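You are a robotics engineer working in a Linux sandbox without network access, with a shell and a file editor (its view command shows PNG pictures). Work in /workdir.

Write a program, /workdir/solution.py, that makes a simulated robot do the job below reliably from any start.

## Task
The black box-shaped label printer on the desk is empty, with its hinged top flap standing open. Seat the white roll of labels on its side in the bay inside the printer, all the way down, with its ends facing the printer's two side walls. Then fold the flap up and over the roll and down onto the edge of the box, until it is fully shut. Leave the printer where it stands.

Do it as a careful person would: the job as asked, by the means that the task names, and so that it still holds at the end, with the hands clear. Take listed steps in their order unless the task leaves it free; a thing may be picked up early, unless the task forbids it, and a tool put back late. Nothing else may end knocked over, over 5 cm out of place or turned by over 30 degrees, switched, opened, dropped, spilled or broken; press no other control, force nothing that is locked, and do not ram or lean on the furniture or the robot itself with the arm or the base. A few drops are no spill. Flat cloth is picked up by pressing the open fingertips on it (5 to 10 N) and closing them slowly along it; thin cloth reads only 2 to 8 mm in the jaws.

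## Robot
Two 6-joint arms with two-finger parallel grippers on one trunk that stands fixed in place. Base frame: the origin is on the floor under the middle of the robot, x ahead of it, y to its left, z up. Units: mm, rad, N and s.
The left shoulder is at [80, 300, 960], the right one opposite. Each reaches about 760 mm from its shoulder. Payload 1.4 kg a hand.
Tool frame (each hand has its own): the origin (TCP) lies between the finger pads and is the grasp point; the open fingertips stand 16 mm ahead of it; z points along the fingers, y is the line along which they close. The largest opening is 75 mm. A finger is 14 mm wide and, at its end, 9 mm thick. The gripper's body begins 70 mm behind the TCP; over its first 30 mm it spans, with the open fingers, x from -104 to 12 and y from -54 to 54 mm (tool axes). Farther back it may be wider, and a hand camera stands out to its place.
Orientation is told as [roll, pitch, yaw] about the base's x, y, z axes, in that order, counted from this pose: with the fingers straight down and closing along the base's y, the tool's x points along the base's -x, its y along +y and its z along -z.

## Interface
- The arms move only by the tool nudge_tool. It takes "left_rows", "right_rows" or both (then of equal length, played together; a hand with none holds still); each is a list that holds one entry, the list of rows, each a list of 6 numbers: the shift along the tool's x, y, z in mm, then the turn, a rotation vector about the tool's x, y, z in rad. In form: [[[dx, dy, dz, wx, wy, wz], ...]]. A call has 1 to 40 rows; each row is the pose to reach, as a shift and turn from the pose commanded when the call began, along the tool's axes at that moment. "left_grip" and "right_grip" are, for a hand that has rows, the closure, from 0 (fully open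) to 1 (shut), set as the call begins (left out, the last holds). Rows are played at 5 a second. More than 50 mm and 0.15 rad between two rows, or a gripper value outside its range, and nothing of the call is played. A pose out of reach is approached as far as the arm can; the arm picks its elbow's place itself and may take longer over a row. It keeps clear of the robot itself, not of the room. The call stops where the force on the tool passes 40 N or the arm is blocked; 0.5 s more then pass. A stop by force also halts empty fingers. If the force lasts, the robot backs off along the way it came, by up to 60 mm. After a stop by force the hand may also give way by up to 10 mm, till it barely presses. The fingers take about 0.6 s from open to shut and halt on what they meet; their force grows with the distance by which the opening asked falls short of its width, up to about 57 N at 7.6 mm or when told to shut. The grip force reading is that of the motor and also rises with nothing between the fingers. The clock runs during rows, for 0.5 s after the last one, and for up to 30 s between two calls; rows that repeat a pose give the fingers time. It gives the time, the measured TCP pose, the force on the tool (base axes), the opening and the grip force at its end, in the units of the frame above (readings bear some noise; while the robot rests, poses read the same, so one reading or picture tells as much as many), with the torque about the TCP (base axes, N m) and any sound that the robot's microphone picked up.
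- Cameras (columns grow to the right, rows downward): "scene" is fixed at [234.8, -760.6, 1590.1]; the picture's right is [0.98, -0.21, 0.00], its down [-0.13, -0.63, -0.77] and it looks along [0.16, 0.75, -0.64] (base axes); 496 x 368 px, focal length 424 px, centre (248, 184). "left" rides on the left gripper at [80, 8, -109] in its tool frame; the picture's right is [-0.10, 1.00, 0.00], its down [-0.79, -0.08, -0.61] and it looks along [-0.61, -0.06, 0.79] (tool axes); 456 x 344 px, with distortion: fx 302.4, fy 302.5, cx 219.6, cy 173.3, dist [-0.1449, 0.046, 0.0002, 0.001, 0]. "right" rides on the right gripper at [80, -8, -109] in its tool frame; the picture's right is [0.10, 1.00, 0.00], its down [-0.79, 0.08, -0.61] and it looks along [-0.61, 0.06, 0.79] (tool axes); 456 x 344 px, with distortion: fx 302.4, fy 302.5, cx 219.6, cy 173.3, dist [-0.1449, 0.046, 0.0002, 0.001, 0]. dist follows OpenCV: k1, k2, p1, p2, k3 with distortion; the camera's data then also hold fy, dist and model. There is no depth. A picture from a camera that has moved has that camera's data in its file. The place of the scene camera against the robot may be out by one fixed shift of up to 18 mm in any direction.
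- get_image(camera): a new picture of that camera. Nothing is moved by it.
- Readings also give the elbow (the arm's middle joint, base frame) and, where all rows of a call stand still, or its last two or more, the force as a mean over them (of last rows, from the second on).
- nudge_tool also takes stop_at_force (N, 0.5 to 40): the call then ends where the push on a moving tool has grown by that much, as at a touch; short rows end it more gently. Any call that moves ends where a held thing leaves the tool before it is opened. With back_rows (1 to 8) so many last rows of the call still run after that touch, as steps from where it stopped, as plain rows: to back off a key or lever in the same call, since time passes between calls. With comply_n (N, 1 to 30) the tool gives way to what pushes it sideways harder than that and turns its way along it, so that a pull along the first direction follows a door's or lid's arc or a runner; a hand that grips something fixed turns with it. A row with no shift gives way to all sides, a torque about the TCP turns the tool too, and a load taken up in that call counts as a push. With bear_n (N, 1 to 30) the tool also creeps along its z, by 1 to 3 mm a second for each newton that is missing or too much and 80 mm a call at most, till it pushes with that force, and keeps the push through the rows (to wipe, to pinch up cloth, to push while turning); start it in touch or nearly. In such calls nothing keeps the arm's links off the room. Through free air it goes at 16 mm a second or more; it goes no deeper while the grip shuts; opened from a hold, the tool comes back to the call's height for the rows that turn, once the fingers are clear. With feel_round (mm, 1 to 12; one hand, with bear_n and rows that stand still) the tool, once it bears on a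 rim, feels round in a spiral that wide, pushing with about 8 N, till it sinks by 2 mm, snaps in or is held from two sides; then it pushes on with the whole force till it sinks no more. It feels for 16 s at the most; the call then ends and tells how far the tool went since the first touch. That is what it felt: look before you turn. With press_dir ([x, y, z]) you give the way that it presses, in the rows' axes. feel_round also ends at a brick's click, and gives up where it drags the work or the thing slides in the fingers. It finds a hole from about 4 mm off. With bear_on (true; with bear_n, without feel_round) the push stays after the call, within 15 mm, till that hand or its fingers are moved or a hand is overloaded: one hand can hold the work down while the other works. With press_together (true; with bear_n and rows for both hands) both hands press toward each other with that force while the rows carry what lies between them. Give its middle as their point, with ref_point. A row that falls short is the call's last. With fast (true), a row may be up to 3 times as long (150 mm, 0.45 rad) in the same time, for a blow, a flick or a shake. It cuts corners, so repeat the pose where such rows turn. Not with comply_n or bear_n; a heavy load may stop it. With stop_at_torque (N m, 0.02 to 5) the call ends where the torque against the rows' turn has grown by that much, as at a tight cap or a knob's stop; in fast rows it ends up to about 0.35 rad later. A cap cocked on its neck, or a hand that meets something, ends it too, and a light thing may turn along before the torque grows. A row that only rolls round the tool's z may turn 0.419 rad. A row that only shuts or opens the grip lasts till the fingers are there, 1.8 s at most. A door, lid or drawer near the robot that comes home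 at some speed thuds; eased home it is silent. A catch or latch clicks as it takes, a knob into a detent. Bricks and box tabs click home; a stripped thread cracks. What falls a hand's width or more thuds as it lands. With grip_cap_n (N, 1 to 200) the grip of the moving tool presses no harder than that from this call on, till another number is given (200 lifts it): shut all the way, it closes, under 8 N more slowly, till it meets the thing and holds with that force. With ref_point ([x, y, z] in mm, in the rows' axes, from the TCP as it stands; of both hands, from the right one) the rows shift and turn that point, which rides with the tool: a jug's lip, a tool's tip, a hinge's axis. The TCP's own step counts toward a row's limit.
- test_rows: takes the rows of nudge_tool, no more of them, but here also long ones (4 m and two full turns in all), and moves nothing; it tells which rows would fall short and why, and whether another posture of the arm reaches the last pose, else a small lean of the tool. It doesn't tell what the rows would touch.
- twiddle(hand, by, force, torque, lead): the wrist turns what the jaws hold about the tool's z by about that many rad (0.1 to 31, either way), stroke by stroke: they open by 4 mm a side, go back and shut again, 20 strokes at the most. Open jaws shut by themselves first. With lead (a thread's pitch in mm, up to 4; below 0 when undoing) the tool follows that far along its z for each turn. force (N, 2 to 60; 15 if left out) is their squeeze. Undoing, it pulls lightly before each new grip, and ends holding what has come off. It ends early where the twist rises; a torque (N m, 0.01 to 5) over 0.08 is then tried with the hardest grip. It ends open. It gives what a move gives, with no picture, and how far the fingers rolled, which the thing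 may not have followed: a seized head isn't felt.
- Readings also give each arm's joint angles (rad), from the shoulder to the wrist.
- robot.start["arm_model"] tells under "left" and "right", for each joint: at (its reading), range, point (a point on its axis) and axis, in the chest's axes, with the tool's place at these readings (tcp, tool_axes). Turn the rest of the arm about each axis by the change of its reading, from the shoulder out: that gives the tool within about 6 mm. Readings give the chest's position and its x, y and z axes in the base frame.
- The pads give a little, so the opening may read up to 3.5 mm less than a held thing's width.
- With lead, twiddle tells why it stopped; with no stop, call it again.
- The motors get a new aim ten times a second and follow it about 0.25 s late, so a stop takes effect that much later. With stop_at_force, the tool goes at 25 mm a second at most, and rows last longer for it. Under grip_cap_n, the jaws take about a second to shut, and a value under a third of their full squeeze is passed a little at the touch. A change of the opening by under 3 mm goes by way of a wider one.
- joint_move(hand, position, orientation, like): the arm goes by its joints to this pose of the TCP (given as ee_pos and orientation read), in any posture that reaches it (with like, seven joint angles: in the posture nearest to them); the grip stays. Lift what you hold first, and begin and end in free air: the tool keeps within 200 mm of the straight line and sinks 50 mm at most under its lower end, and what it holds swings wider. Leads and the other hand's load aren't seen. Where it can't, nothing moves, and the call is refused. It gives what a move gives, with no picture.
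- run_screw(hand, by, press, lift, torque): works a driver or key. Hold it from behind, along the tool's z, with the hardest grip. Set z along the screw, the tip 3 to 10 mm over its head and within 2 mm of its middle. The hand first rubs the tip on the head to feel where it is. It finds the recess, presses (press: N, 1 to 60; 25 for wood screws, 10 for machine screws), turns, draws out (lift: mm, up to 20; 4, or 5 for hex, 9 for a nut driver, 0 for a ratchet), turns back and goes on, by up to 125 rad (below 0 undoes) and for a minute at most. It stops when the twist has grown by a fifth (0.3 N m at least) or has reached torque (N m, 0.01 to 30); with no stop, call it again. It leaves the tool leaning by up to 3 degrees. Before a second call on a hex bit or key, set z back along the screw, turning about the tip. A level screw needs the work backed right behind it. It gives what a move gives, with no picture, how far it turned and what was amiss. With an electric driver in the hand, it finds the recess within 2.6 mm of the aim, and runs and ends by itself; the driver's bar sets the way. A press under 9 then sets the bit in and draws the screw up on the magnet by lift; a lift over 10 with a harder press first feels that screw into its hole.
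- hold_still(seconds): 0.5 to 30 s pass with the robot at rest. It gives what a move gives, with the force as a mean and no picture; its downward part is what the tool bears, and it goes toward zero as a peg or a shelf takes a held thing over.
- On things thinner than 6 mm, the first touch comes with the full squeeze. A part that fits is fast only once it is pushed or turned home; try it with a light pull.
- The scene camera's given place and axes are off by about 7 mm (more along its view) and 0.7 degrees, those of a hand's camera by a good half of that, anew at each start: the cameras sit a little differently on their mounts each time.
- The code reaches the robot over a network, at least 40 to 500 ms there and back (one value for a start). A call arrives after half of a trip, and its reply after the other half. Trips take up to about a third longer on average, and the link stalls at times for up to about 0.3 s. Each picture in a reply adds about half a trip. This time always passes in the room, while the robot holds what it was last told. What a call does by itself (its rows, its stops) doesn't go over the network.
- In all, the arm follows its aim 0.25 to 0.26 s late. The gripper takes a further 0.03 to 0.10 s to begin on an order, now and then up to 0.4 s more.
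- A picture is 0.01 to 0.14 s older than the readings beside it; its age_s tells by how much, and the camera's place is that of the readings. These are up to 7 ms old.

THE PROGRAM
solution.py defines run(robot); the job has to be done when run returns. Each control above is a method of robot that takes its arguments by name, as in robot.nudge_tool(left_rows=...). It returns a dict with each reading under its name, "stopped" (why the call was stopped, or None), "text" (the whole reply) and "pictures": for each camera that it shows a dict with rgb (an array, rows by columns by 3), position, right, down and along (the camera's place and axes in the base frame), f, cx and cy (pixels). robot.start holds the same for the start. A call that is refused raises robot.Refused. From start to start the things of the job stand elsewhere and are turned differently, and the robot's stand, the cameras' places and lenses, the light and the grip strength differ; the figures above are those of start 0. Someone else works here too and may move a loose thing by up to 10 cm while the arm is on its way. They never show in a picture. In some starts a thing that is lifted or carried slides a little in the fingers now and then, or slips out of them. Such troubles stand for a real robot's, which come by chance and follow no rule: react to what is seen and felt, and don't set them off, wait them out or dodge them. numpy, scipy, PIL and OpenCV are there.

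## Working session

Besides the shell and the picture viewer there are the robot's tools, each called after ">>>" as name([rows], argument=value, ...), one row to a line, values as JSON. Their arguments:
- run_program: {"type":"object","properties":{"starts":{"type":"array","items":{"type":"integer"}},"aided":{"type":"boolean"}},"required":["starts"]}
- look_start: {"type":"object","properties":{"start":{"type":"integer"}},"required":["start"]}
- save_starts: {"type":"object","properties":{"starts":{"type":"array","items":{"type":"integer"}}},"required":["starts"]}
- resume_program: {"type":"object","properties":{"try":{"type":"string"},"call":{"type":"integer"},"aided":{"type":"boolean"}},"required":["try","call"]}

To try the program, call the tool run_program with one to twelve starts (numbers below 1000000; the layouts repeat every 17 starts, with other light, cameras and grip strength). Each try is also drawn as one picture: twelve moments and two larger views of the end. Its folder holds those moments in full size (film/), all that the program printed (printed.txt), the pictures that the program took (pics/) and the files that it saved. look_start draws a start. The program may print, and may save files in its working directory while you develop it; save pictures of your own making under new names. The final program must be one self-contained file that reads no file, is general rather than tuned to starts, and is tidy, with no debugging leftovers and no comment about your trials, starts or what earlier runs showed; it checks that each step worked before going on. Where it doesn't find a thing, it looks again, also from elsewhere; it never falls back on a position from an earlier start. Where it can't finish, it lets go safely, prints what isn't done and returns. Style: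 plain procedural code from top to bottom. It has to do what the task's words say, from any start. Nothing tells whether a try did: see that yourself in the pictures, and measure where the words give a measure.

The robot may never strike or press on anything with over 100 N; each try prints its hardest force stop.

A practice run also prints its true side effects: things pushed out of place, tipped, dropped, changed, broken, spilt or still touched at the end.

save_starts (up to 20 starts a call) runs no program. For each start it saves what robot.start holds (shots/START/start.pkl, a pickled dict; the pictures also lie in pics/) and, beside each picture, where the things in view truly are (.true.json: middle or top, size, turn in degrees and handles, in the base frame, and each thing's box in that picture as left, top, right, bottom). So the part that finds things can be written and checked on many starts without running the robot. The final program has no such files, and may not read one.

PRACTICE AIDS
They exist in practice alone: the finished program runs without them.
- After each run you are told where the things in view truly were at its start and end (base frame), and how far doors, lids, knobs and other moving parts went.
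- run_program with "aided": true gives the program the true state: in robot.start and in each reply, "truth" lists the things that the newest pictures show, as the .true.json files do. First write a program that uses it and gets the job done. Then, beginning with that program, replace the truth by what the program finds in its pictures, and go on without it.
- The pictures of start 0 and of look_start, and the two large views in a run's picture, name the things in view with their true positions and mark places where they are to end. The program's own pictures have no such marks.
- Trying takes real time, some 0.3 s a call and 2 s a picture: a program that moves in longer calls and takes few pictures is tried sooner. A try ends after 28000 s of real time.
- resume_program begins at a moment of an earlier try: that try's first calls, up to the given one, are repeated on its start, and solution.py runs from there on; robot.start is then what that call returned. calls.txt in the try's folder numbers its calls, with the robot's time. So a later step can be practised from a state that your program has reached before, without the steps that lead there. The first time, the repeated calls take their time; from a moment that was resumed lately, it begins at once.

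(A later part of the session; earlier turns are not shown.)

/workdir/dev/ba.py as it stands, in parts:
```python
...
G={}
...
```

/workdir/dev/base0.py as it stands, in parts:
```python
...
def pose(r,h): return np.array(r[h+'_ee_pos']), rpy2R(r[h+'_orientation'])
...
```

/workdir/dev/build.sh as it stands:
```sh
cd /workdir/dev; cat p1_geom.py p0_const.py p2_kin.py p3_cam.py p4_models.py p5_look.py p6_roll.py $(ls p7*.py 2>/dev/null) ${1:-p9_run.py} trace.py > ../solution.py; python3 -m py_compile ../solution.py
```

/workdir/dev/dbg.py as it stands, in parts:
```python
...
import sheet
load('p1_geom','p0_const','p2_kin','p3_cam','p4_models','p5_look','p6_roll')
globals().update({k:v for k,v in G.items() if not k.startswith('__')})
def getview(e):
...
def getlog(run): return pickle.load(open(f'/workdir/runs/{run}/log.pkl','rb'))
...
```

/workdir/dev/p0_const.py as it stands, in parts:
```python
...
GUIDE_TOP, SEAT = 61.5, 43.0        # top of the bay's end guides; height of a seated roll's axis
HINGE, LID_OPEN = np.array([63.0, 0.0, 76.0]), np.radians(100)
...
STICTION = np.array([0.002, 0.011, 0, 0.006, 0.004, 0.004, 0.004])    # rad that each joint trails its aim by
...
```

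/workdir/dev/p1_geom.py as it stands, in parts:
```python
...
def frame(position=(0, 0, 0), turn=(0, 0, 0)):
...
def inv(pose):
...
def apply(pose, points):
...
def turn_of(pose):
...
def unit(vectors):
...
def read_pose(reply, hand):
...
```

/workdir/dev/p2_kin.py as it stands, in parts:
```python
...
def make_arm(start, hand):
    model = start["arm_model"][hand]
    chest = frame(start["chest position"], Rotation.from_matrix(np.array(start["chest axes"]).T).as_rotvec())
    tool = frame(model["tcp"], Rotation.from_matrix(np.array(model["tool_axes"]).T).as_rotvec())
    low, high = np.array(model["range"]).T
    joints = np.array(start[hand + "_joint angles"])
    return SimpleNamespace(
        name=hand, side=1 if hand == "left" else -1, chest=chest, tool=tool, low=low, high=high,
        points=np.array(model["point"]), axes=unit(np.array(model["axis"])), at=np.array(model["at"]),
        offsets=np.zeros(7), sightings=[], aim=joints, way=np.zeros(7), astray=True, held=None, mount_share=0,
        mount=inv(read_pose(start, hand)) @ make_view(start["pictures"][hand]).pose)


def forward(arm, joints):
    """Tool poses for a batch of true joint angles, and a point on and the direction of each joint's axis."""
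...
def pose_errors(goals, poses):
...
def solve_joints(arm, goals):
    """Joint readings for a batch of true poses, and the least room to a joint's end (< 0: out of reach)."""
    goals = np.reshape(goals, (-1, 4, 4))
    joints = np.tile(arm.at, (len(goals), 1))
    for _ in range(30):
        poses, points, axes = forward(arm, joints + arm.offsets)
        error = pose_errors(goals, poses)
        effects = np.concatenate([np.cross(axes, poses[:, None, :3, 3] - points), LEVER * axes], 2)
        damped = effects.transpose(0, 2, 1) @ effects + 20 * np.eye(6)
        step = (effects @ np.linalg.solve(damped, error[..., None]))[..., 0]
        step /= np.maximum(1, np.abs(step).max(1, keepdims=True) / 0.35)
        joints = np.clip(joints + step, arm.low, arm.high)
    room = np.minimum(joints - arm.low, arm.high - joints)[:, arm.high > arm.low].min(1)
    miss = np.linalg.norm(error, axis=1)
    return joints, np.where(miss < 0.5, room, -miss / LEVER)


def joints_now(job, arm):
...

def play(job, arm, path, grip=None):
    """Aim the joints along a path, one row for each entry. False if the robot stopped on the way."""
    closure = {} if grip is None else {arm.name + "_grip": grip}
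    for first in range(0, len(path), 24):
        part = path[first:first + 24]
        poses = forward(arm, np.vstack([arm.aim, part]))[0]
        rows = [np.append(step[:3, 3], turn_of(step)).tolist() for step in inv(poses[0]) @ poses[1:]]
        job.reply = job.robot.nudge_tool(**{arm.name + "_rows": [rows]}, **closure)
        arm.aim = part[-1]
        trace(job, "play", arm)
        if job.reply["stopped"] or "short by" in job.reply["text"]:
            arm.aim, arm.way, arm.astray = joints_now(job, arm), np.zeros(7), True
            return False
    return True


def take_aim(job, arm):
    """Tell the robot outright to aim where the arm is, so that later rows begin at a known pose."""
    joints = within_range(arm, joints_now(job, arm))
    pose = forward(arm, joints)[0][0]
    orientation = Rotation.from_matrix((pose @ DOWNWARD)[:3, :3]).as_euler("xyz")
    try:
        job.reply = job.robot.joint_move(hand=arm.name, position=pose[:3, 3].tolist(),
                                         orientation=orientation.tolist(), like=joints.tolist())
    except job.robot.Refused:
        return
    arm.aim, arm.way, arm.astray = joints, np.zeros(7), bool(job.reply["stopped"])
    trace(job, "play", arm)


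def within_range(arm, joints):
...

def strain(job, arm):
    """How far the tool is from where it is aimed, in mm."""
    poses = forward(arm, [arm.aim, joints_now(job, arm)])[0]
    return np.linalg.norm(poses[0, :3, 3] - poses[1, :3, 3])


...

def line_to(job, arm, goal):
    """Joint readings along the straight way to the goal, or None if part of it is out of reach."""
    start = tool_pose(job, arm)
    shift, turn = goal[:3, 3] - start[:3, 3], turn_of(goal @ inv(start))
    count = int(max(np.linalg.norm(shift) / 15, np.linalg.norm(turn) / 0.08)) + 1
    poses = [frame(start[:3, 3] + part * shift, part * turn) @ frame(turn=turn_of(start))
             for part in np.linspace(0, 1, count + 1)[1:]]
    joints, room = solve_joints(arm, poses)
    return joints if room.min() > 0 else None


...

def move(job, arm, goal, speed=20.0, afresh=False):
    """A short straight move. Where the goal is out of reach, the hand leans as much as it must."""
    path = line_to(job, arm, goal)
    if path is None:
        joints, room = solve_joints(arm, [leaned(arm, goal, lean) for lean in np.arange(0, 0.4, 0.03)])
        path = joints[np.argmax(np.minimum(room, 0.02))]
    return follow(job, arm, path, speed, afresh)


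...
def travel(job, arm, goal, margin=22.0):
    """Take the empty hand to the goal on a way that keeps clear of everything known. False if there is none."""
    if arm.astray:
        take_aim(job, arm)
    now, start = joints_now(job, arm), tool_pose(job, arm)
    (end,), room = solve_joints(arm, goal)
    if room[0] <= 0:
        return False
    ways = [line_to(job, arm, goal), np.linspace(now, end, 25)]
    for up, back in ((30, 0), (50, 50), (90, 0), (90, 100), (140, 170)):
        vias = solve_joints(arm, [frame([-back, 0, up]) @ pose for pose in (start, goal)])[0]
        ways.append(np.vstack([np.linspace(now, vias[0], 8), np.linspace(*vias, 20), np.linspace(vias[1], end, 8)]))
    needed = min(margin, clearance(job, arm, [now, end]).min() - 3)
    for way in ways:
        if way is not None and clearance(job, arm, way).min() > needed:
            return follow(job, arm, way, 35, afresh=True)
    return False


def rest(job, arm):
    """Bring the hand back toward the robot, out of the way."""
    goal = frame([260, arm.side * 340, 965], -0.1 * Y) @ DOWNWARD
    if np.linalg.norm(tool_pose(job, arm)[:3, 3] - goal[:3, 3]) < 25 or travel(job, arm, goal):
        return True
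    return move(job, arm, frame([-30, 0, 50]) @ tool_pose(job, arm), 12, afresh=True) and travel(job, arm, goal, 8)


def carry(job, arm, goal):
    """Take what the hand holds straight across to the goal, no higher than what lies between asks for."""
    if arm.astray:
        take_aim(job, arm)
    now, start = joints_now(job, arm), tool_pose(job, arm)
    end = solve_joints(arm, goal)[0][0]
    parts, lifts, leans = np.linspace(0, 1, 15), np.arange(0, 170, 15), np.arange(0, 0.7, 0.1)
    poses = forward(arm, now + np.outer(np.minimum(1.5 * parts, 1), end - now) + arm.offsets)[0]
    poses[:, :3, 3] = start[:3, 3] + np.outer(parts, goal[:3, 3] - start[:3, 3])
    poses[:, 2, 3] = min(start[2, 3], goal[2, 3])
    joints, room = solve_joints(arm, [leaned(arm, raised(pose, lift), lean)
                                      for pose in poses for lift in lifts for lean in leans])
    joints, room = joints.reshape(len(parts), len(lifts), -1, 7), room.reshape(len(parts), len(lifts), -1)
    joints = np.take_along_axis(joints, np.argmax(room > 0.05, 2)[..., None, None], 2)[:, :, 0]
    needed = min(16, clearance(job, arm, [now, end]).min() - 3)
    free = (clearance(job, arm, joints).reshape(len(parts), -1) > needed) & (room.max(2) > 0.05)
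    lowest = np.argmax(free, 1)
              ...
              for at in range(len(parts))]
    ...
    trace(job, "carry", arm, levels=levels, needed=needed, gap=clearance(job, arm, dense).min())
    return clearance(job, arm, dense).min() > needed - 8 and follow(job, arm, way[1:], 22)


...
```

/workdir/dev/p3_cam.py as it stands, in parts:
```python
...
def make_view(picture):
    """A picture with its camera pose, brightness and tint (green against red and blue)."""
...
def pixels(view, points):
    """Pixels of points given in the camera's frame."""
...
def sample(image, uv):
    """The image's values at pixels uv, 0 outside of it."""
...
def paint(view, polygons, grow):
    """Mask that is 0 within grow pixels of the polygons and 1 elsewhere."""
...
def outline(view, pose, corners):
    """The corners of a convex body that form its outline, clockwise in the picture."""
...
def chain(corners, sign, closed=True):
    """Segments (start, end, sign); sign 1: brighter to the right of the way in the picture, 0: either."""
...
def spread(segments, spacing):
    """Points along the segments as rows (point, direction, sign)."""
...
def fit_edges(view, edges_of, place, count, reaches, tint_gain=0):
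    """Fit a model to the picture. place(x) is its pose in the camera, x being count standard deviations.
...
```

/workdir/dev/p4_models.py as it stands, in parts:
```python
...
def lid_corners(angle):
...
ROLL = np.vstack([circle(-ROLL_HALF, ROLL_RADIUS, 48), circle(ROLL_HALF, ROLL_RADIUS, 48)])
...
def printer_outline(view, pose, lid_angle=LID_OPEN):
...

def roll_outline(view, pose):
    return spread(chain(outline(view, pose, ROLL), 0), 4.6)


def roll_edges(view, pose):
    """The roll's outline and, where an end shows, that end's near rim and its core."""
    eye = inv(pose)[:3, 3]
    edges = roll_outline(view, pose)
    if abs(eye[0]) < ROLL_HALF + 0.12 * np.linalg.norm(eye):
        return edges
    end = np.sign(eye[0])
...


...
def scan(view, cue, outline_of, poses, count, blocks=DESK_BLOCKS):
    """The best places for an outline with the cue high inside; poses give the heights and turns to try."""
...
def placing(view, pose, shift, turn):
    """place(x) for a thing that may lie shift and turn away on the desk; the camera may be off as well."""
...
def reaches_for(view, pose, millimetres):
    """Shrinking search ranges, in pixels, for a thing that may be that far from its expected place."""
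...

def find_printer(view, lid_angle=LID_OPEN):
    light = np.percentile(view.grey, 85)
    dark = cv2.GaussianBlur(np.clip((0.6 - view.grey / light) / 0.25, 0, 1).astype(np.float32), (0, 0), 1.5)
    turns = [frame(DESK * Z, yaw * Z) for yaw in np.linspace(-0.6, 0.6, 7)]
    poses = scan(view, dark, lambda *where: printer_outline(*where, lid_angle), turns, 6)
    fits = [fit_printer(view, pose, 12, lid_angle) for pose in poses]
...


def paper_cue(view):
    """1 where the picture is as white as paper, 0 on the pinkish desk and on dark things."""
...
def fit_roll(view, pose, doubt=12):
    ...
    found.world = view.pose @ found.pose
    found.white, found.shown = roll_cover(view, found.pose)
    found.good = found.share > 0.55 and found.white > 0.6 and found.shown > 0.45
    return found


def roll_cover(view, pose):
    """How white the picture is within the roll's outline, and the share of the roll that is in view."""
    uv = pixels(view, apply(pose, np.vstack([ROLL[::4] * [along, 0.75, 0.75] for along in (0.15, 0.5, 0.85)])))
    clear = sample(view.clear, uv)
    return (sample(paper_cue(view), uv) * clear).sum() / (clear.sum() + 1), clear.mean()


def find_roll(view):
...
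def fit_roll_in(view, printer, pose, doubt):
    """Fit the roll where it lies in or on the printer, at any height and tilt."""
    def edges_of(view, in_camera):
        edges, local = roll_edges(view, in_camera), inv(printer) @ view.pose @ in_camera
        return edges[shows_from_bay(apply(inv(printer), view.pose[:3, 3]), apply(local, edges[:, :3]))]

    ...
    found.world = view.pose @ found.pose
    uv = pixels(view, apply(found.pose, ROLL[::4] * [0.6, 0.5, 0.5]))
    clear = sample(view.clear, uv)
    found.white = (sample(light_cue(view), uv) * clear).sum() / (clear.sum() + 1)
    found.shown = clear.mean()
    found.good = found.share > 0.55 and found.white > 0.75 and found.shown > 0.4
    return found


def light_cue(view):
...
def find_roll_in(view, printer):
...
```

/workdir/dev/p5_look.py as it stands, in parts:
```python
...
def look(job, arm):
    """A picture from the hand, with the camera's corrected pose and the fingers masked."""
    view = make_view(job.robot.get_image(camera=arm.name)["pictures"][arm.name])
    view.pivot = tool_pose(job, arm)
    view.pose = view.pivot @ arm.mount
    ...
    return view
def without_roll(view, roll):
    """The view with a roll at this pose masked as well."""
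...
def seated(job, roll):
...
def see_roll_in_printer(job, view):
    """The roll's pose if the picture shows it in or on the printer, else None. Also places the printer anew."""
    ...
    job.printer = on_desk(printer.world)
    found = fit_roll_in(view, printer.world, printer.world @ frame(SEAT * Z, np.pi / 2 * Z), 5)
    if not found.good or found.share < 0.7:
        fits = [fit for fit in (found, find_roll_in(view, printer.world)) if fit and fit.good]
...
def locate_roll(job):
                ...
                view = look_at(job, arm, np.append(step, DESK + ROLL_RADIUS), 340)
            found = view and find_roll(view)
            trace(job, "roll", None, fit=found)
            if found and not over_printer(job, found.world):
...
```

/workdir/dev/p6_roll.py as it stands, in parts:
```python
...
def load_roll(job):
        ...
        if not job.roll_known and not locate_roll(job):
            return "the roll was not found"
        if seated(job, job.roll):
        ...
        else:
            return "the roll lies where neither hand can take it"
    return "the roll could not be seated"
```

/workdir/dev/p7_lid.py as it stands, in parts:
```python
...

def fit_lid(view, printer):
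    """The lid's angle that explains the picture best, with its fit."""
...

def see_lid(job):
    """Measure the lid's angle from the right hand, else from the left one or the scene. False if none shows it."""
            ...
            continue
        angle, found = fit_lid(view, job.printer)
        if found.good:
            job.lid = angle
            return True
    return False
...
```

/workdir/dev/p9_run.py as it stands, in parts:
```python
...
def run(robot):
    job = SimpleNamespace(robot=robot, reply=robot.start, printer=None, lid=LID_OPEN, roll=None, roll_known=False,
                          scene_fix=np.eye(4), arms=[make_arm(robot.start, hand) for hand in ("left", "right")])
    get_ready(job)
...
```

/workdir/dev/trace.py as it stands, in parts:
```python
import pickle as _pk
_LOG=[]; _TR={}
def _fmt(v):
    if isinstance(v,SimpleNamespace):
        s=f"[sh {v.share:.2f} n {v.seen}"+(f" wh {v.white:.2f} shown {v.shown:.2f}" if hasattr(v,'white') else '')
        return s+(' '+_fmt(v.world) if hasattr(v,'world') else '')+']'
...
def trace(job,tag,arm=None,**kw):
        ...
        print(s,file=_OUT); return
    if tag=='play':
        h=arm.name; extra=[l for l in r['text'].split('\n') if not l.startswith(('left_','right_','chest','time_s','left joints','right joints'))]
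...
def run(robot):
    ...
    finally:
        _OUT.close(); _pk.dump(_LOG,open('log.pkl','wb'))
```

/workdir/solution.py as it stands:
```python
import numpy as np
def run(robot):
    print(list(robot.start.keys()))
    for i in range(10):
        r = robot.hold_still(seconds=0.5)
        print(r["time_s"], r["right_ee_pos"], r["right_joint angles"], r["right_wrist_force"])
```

View /tmp/a.png

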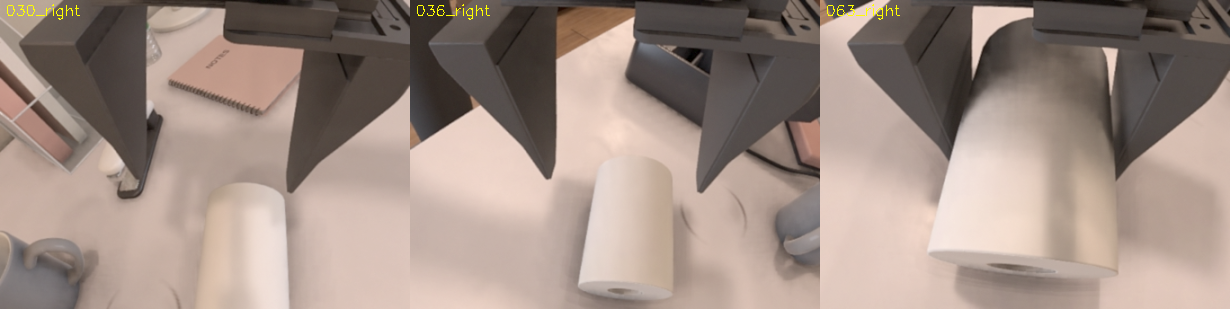

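```bash
cd /workdir/dev; python3 - <<'EOF'
s=open('p2_kin.py').read()
s=s.replace("aim=joints, way=np.zeros(7), astray=True, held=None, mount_share=0,\n        mount=inv(read_pose(start, hand)) @ make_view(start[\"pictures\"][hand]).pose)",
 "aim=joints, lags=np.array([-STICTION, STICTION]), astray=True,\n        held=None, mount=mount, given_mount=mount, mount_share=0)")
s=s.replace("    joints = np.array(start[hand + \"_joint angles\"])\n","    joints = np.array(start[hand + \"_joint angles\"])\n    mount = inv(read_pose(start, hand)) @ make_view(start[\"pictures\"][hand]).pose\n")
s=s.replace('''    """Joint readings for a batch of true poses, and the least room to a joint's end (< 0: out of reach)."""''',
'''    """Joint readings for a batch of true poses, and the room to a joint's end or a straight elbow (< 0: none)."""''')
s=s.replace('''    miss = np.linalg.norm(error, axis=1)
''','''    bend = (np.cross(unit(points[:, 3] - points[:, 1]), unit(points[:, 4] - points[:, 3])) * axes[:, 3]).sum(1)
    room = np.minimum(room, np.where(joints[:, 3] < np.pi / 2, bend / 2 - 0.1, 1))
    miss = np.linalg.norm(error, axis=1)
''')
a=s.index('def play('); b=s.index('def take_aim(')
s=s[:a]+'''def play(job, arm, path, grip=None):
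    """Aim the joints along a path, one row for each entry. False if the robot stopped on the way."""
    closure = {} if grip is None else {arm.name + "_grip": grip}
    poses = forward(arm, np.vstack([arm.aim, path]))[0]
    rows = [np.append(step[:3, 3], turn_of(step)).tolist() for step in inv(poses[0]) @ poses[1:]]
    job.reply = job.robot.nudge_tool(**{arm.name + "_rows": [rows]}, **closure)
    arm.aim = path[-1]
    trace(job, "play", arm)
    if job.reply["stopped"] or "short by" in job.reply["text"]:
        arm.aim, arm.astray = joints_now(job, arm), True
        return False
    return True


'''+s[b:]
s=s.replace("arm.aim, arm.way, arm.astray = joints, np.zeros(7), bool(job.reply[\"stopped\"])","arm.aim, arm.astray = joints, bool(job.reply[\"stopped\"])")
a=s.index('def strain('); b=s.index('def line_to(')
s=s[:a]+'''def glide(job, arm, path):
    """Lead the joints smoothly through these readings, and learn how far friction makes them lag either way."""
    last = joints_now(job, arm)
    lead = np.clip(arm.aim - last, arm.lags[0] - 0.01, arm.lags[1] + 0.01)
    way, rows = np.zeros(7), [arm.aim] * 4
    for joints in path:
        moved = np.abs(joints - last) > STICTION / 2
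        way, last = np.where(moved, np.sign(joints - last), way), np.where(moved, joints, last)
        rows.append(within_range(arm, joints + np.select([way < 0, way > 0], arm.lags, lead)))
    rows = np.array(rows + rows[-1:] * 5)
    if not play(job, arm, np.array([np.convolve(angles, [1, 2, 3, 2, 1], "valid") / 9 for angles in rows.T]).T):
        return False
    surprise = (arm.aim - joints_now(job, arm) - np.where(way < 0, *arm.lags)) * (way != 0)
    trace(job, "glide", arm, target=path[-1], way=way)
    if np.abs(surprise).max() < 0.04:
        arm.lags = np.sort(arm.lags + surprise * (0.45 + 0.15 * np.array([-way, way])), axis=0)
    return True


def follow(job, arm, corners, speed):
    """Go from where the arm is through these joint readings, at speed mm a row at most."""
    corners = np.vstack([joints_now(job, arm), corners])
    dense = np.vstack([corners[0]] + [np.linspace(a, b, 6)[1:] for a, b in zip(corners, corners[1:])])
    poses = forward(arm, dense)[0]
    steps = pose_errors(poses[1:], poses[:-1])
    steps = np.max([np.linalg.norm(steps[:, :3], axis=1), 1.6 * np.linalg.norm(steps[:, 3:], axis=1),
                    350 * np.abs(np.diff(dense, axis=0))[:, :5].max(1)], axis=0)
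    length = np.append(0, np.cumsum(steps + 1e-6))
    count = int(np.ceil(length[-1] / speed))
    path = np.array([np.interp(np.linspace(0, length[-1], count + 1)[1:], length, angles) for angles in dense.T]).T
    return all(glide(job, arm, part) for part in np.array_split(path, 1 + count // 28))


'''+s[b:]
s=s.replace("def move(job, arm, goal, speed=20.0, afresh=False):","def move(job, arm, goal, speed=15.0):").replace("follow(job, arm, path, speed, afresh)","follow(job, arm, path, speed)")
s=s.replace("follow(job, arm, way, 35, afresh=True)","follow(job, arm, way, 30)").replace(", 12, afresh=True)",", 12)").replace("follow(job, arm, way[1:], 22)","follow(job, arm, way[1:], 18)")
open('p2_kin.py','w').write(s)
for f in ('p6_roll.py','p7_lid.py'):
    s=open(f).read().replace(", afresh=True",""); open(f,'w').write(s)

s=open('p5_look.py').read()
s=s.replace('''    """A picture from the hand, with the camera's corrected pose and the fingers masked."""
    view = make_view(job.robot.get_image(camera=arm.name)["pictures"][arm.name])
''','''    """A picture from the hand at rest, with the camera's corrected pose and the fingers masked."""
    for _ in range(3):
        view = make_view(job.robot.get_image(camera=arm.name)["pictures"][arm.name])
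        if np.linalg.norm(view.pose[:3, 3] - apply(read_pose(job.reply, arm.name), arm.given_mount[:3, 3])) < 2:
            break
        job.reply = job.robot.hold_still(seconds=1.0)
        trace(job, "swing", arm)
''')
s=s.replace('''    found = fit_roll_in(view, printer.world, printer.world @ frame(SEAT * Z, np.pi / 2 * Z), 5)
''','''    found = max((fit_roll_in(view, printer.world, printer.world @ frame([x, y, SEAT], np.pi / 2 * Z), 3)
                 for x in (-4, 0, 4) for y in (-2, 2)), key=lambda fit: fit.share)
''')
s=s.replace('''            found = view and find_roll(view)
''','''            for pose in job.ruled_out:
                view = view and without_roll(view, pose)
            found = view and find_roll(view)
''')
open('p5_look.py','w').write(s)

s=open('p6_roll.py').read()
s=s.replace('''        else:
            return "the roll lies where neither hand can take it"
    return "the roll could not be seated"''','''        else:
            job.ruled_out.append(job.roll)
            job.roll_known = False
    return "the roll could not be seated"''').replace('return "the roll was not found"','return "the roll was not found where a hand can take it"')
open('p6_roll.py','w').write(s)
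s=open('p9_run.py').read()
s=s.replace("scene_fix=np.eye(4), arms","ruled_out=[], scene_fix=np.eye(4), arms")
open('p9_run.py','w').write(s)

s=open('p4_models.py').read()
s=s.replace('''def roll_outline(view, pose):
    return spread(chain(outline(view, pose, ROLL), 0), 4.6)


def roll_edges(view, pose):''','''def roll_outline(view, pose, sign=0):
    return spread(chain(outline(view, pose, ROLL), sign), 4.6)


def roll_edges(view, pose, sign=0):''').replace("    edges = roll_outline(view, pose)\n    if abs","    edges = roll_outline(view, pose, sign)\n    if abs")
s=s.replace("edges, local = roll_edges(view, in_camera), inv","edges, local = roll_edges(view, in_camera, 1), inv")
s=s.replace('''    found.white, found.shown = roll_cover(view, found.pose)
    found.good = found.share > 0.55 and found.white > 0.6 and found.shown > 0.45
    return found


def roll_cover(view, pose):
    """How white the picture is within the roll's outline, and the share of the roll that is in view."""
    uv = pixels(view, apply(pose, np.vstack([ROLL[::4] * [along, 0.75, 0.75] for along in (0.15, 0.5, 0.85)])))
    clear = sample(view.clear, uv)
    return (sample(paper_cue(view), uv) * clear).sum() / (clear.sum() + 1), clear.mean()
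''','''    found.white, found.shown = roll_cover(view, found.pose, paper_cue(view))
    ripple = np.abs(view.grey - cv2.GaussianBlur(view.grey, (0, 0), 2)) / (view.grey + 8)
    found.rough = roll_cover(view, found.pose, (ripple > 0.03).astype(np.float32))[0]
    found.good = found.share > 0.55 and found.white > 0.6 and found.shown > 0.45 and found.rough < 0.4
    return found


def roll_cover(view, pose, cue):
    """The cue's mean within the roll's outline, and the share of the roll that is in view."""
    uv = pixels(view, apply(pose, np.vstack([ROLL[::4] * [along, 0.7, 0.7] for along in (0.15, 0.5, 0.8)])))
    clear = sample(view.clear, uv)
    return (sample(cue, uv) * clear).sum() / (clear.sum() + 1), clear.mean()
''')
s=s.replace('''    uv = pixels(view, apply(found.pose, ROLL[::4] * [0.6, 0.5, 0.5]))
    clear = sample(view.clear, uv)
    found.white = (sample(light_cue(view), uv) * clear).sum() / (clear.sum() + 1)
    found.shown = clear.mean()
    found.good = found.share > 0.55 and found.white > 0.75 and found.shown > 0.4
''','''    found.white, found.shown = roll_cover(view, found.pose, light_cue(view))
    found.good = found.share > 0.55 and found.white > 0.6 and found.shown > 0.4
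''')
s=s.replace('''def find_printer(view, lid_angle=LID_OPEN):
    light = np.percentile(view.grey, 85)
    dark = cv2.GaussianBlur(np.clip((0.6 - view.grey / light) / 0.25, 0, 1).astype(np.float32), (0, 0), 1.5)
''','''def dark_cue(view):
    dark = np.clip((0.6 - view.grey / np.percentile(view.grey, 85)) / 0.25, 0, 1)
    return cv2.GaussianBlur(dark.astype(np.float32), (0, 0), 1.5)


def find_printer(view, lid_angle=LID_OPEN):
''').replace("poses = scan(view, dark, lambda","poses = scan(view, dark_cue(view), lambda")
open('p4_models.py','w').write(s)

s=open('p7_lid.py').read()
a=s.index('def fit_lid('); b=s.index('def see_lid(')
s=s[:a]+'''def fit_lid(view, printer, degrees):
    """Fit the printer's outline with the lid at this angle. Its merit asks for a dark lid as well."""
    angle = np.radians(degrees)
    found = fit_edges(view, lambda *where: printer_outline(*where, angle), placing(view, printer, 8, 0.05), 9,
                      reaches_for(view, printer, 10))
    lid = 1 - paint(view, [pixels(view, apply(found.pose, outline(view, found.pose, lid_corners(angle))))], 0)
    shown = cv2.erode(lid, np.ones((5, 5))) * view.clear
    found.dark = (dark_cue(view) * shown).sum() / (shown.sum() + 1)
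    found.degrees, found.world, found.merit = degrees, view.pose @ found.pose, found.share * found.dark
    return found


def find_lid(view, printer):
    """The fit of the lid's angle that explains the picture best."""
    fits = [fit_lid(view, printer, degrees) for degrees in range(0, 101, 5)]
    best = max(fits, key=lambda fit: fit.merit)
    fits += [fit_lid(view, best.world, best.degrees + change) for change in (-2.5, 0, 2.5) if best.degrees + change >= 0]
    trace(None, "lidfit", None, fits=[(f.degrees, round(float(f.share), 2), round(float(f.dark), 2)) for f in sorted(fits, key=lambda f: -f.merit)[:5]])
    return max(fits, key=lambda fit: fit.merit)


'''+s[b:]
s=s.replace('''        angle, found = fit_lid(view, job.printer)
        if found.good:
            job.lid = angle
''','''        found = find_lid(view, job.printer)
        if found.merit > 0.55 and found.score > 60:
            job.lid = np.radians(found.degrees)
''')
open('p7_lid.py','w').write(s)

s=open('trace.py').read()
s=s.replace("    if tag=='play':","    if tag=='glide':\n        _GL.append((_TR.get('n'),arm.name,arm.held is not None,kw['target'],kw['way'],arm.aim,joints_now(job,arm),arm.lags)); return\n    if tag=='play':")
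s=s.replace("_LOG=[];","_LOG=[]; _GL=[];").replace("_pk.dump(_LOG,open('log.pkl','wb'))","_pk.dump(_LOG,open('log.pkl','wb')); _pk.dump(_GL,open('glides.pkl','wb'))")
s=s.replace("if hasattr(v,'white') else '')","if hasattr(v,'white') else '')+(f' r {v.rough:.2f}' if hasattr(v,'rough') else '')")
open('trace.py','w').write(s)
s=open('dbg.py').read().replace("'p6_roll')","'p6_roll','p7_lid')\nG['trace']=lambda *a,**k:None")
open('dbg.py','w').write(s)
EOF
cat > /tmp/a.py <<'EOF'
import sys,time; sys.path.insert(0,'/workdir/dev')
from dbg import *
G['trace']=lambda *a,**k:print(k.get('fits','')) if a[1]=='lidfit' else None
job=SimpleNamespace(printer=None,lid=LID_OPEN)
for run,i in (('009_start3',24),('009_start4',30),('006_start3',33)):
    e=getlog(run)[i]; v=getview(e); job.printer=e['printer']
    G['trace']=lambda *a,**k:print(a[1],k['fit'] and (round(k['fit'].share,2),getattr(k['fit'],'white',0)))
    r=see_roll_in_printer(job,v); print(run, r is not None and ((inv(job.printer)@r)[:3,3],seated(job,r)))
    t=time.time(); f=find_roll_in(v,job.printer); print('  scan',f and (f.share,(inv(job.printer)@f.world)[:3,3]),time.time()-t)
G['trace']=lambda *a,**k:print(k.get('fits','')) if a[1]=='lidfit' else None
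for run,idx in (('009_start4',(31,32,24)),('008_start3',(7,21,22,23))):
    L=getlog(run)
    for i in idx:
        e=L[i]; print(run,e['hand'],e['truth']['label printer lid']['now'],end=' '); find_lid(getview(e),e['printer'])
e=getlog('009_start3')[25]; v=getview(e); f=fit_roll(v,frame([744,585,785],np.pi/2*Z)); print('keyboard',f.share,f.rough)
for run in ('009_start3','009_start4'):
    for e in getlog(run):
        if e['hand']=='scene' and e['truth'].get('label roll') and e['truth']['label roll']['centre'][2]==785:
            f=find_roll(getview(e)); print(f and round(f.rough,2),end=' ')
EOF
python3 /tmp/a.py; sh build.sh
```

```text
printer (np.float64(0.77), 0)
inside (np.float64(0.95), np.float32(0.93067324))
009_start3 (array([ 6.08,  0.45, 45.86]), True)
  scan None 0.7351698875427246
printer (np.float64(0.85), 0)
inside (np.float64(0.95), np.float32(0.96291363))
009_start4 (array([ 1.96, -3.01, 43.54]), True)
  scan (np.float64(0.7904050685869335), array([-17.08,  -1.37,  60.11])) 0.687615156173706
printer (np.float64(0.65), 0)
inside (np.float64(0.84), np.float32(0.9176451))
006_start3 (array([-4.66,  4.59, 43.48]), True)
  scan (np.float64(0.8228884416178309), array([-4.24,  4.73, 45.22])) 0.6867778301239014
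009_start4 right 43.3 [(45, 0.84, 0.97), (45, 0.84, 0.97), (42.5, 0.71, 0.98), (65, 0.76, 0.77), (50, 0.66, 0.89)]
009_start4 right 70.0 [(70, 0.78, 0.98), (72.5, 0.73, 0.96), (67.5, 0.67, 0.98), (70, 0.64, 0.98), (65, 0.48, 0.98)]
009_start4 scene 100.0 [(100, 0.77, 0.96), (100, 0.76, 0.96), (97.5, 0.71, 0.96), (102.5, 0.68, 0.96), (95, 0.56, 0.95)]
008_start3 scene 42.2 [(42.5, 0.77, 0.94), (40, 0.76, 0.94), (40, 0.74, 0.94), (45, 0.74, 0.94), (37.5, 0.69, 0.94)]
008_start3 left -0.0 [(5, 0.79, 0.99), (5, 0.78, 0.99), (7.5, 0.76, 0.98), (2.5, 0.75, 0.99), (0, 0.71, 0.99)]
008_start3 right -0.0 [(0, 0.68, 0.98), (0, 0.68, 0.98), (2.5, 0.62, 0.98), (5, 0.55, 0.98), (10, 0.46, 0.97)]
008_start3 scene -0.0 [(0, 0.78, 1.0), (0, 0.78, 1.0), (2.5, 0.72, 1.0), (5, 0.61, 0.99), (10, 0.52, 0.91)]
keyboard 0.704771813459691 0.8754914
0.18 0.18 0.18 0.11 0.19 0.19 0.19 0.19 0.18 0.23 
```

```bash
cd /workdir; ls; ls dev; wc -l dev/*.py solution.py
```

```text
__pycache__
dev
pics
runs
shots
solution.py
start0
arm0.py
ba.py
base0.py
build.sh
cam.py
dbg.py
fit_fingers.py
fit_printer.py
kin.py
p0_const.py
p1_geom.py
p2_kin.py
p3_cam.py
p4_models.py
p5_look.py
p6_roll.py
p7_lid.py
p9_run.py
printer_fit.pkl
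sheet.py
t1_run.py
t2_run.py
test_find.py
tr.sh
trace.py
zoom.py
    13 dev/arm0.py
    34 dev/ba.py
    10 dev/base0.py
    16 dev/cam.py
    19 dev/dbg.py
    40 dev/fit_fingers.py
    68 dev/fit_printer.py
    24 dev/kin.py
    31 dev/p0_const.py
    58 dev/p1_geom.py
   284 dev/p2_kin.py
   129 dev/p3_cam.py
   233 dev/p4_models.py
   220 dev/p5_look.py
   238 dev/p6_roll.py
   110 dev/p7_lid.py
    25 dev/p9_run.py
    14 dev/sheet.py
    45 dev/t1_run.py
    31 dev/t2_run.py
    14 dev/test_find.py
    43 dev/trace.py
    13 dev/zoom.py
  1371 solution.py
  3083 total
```

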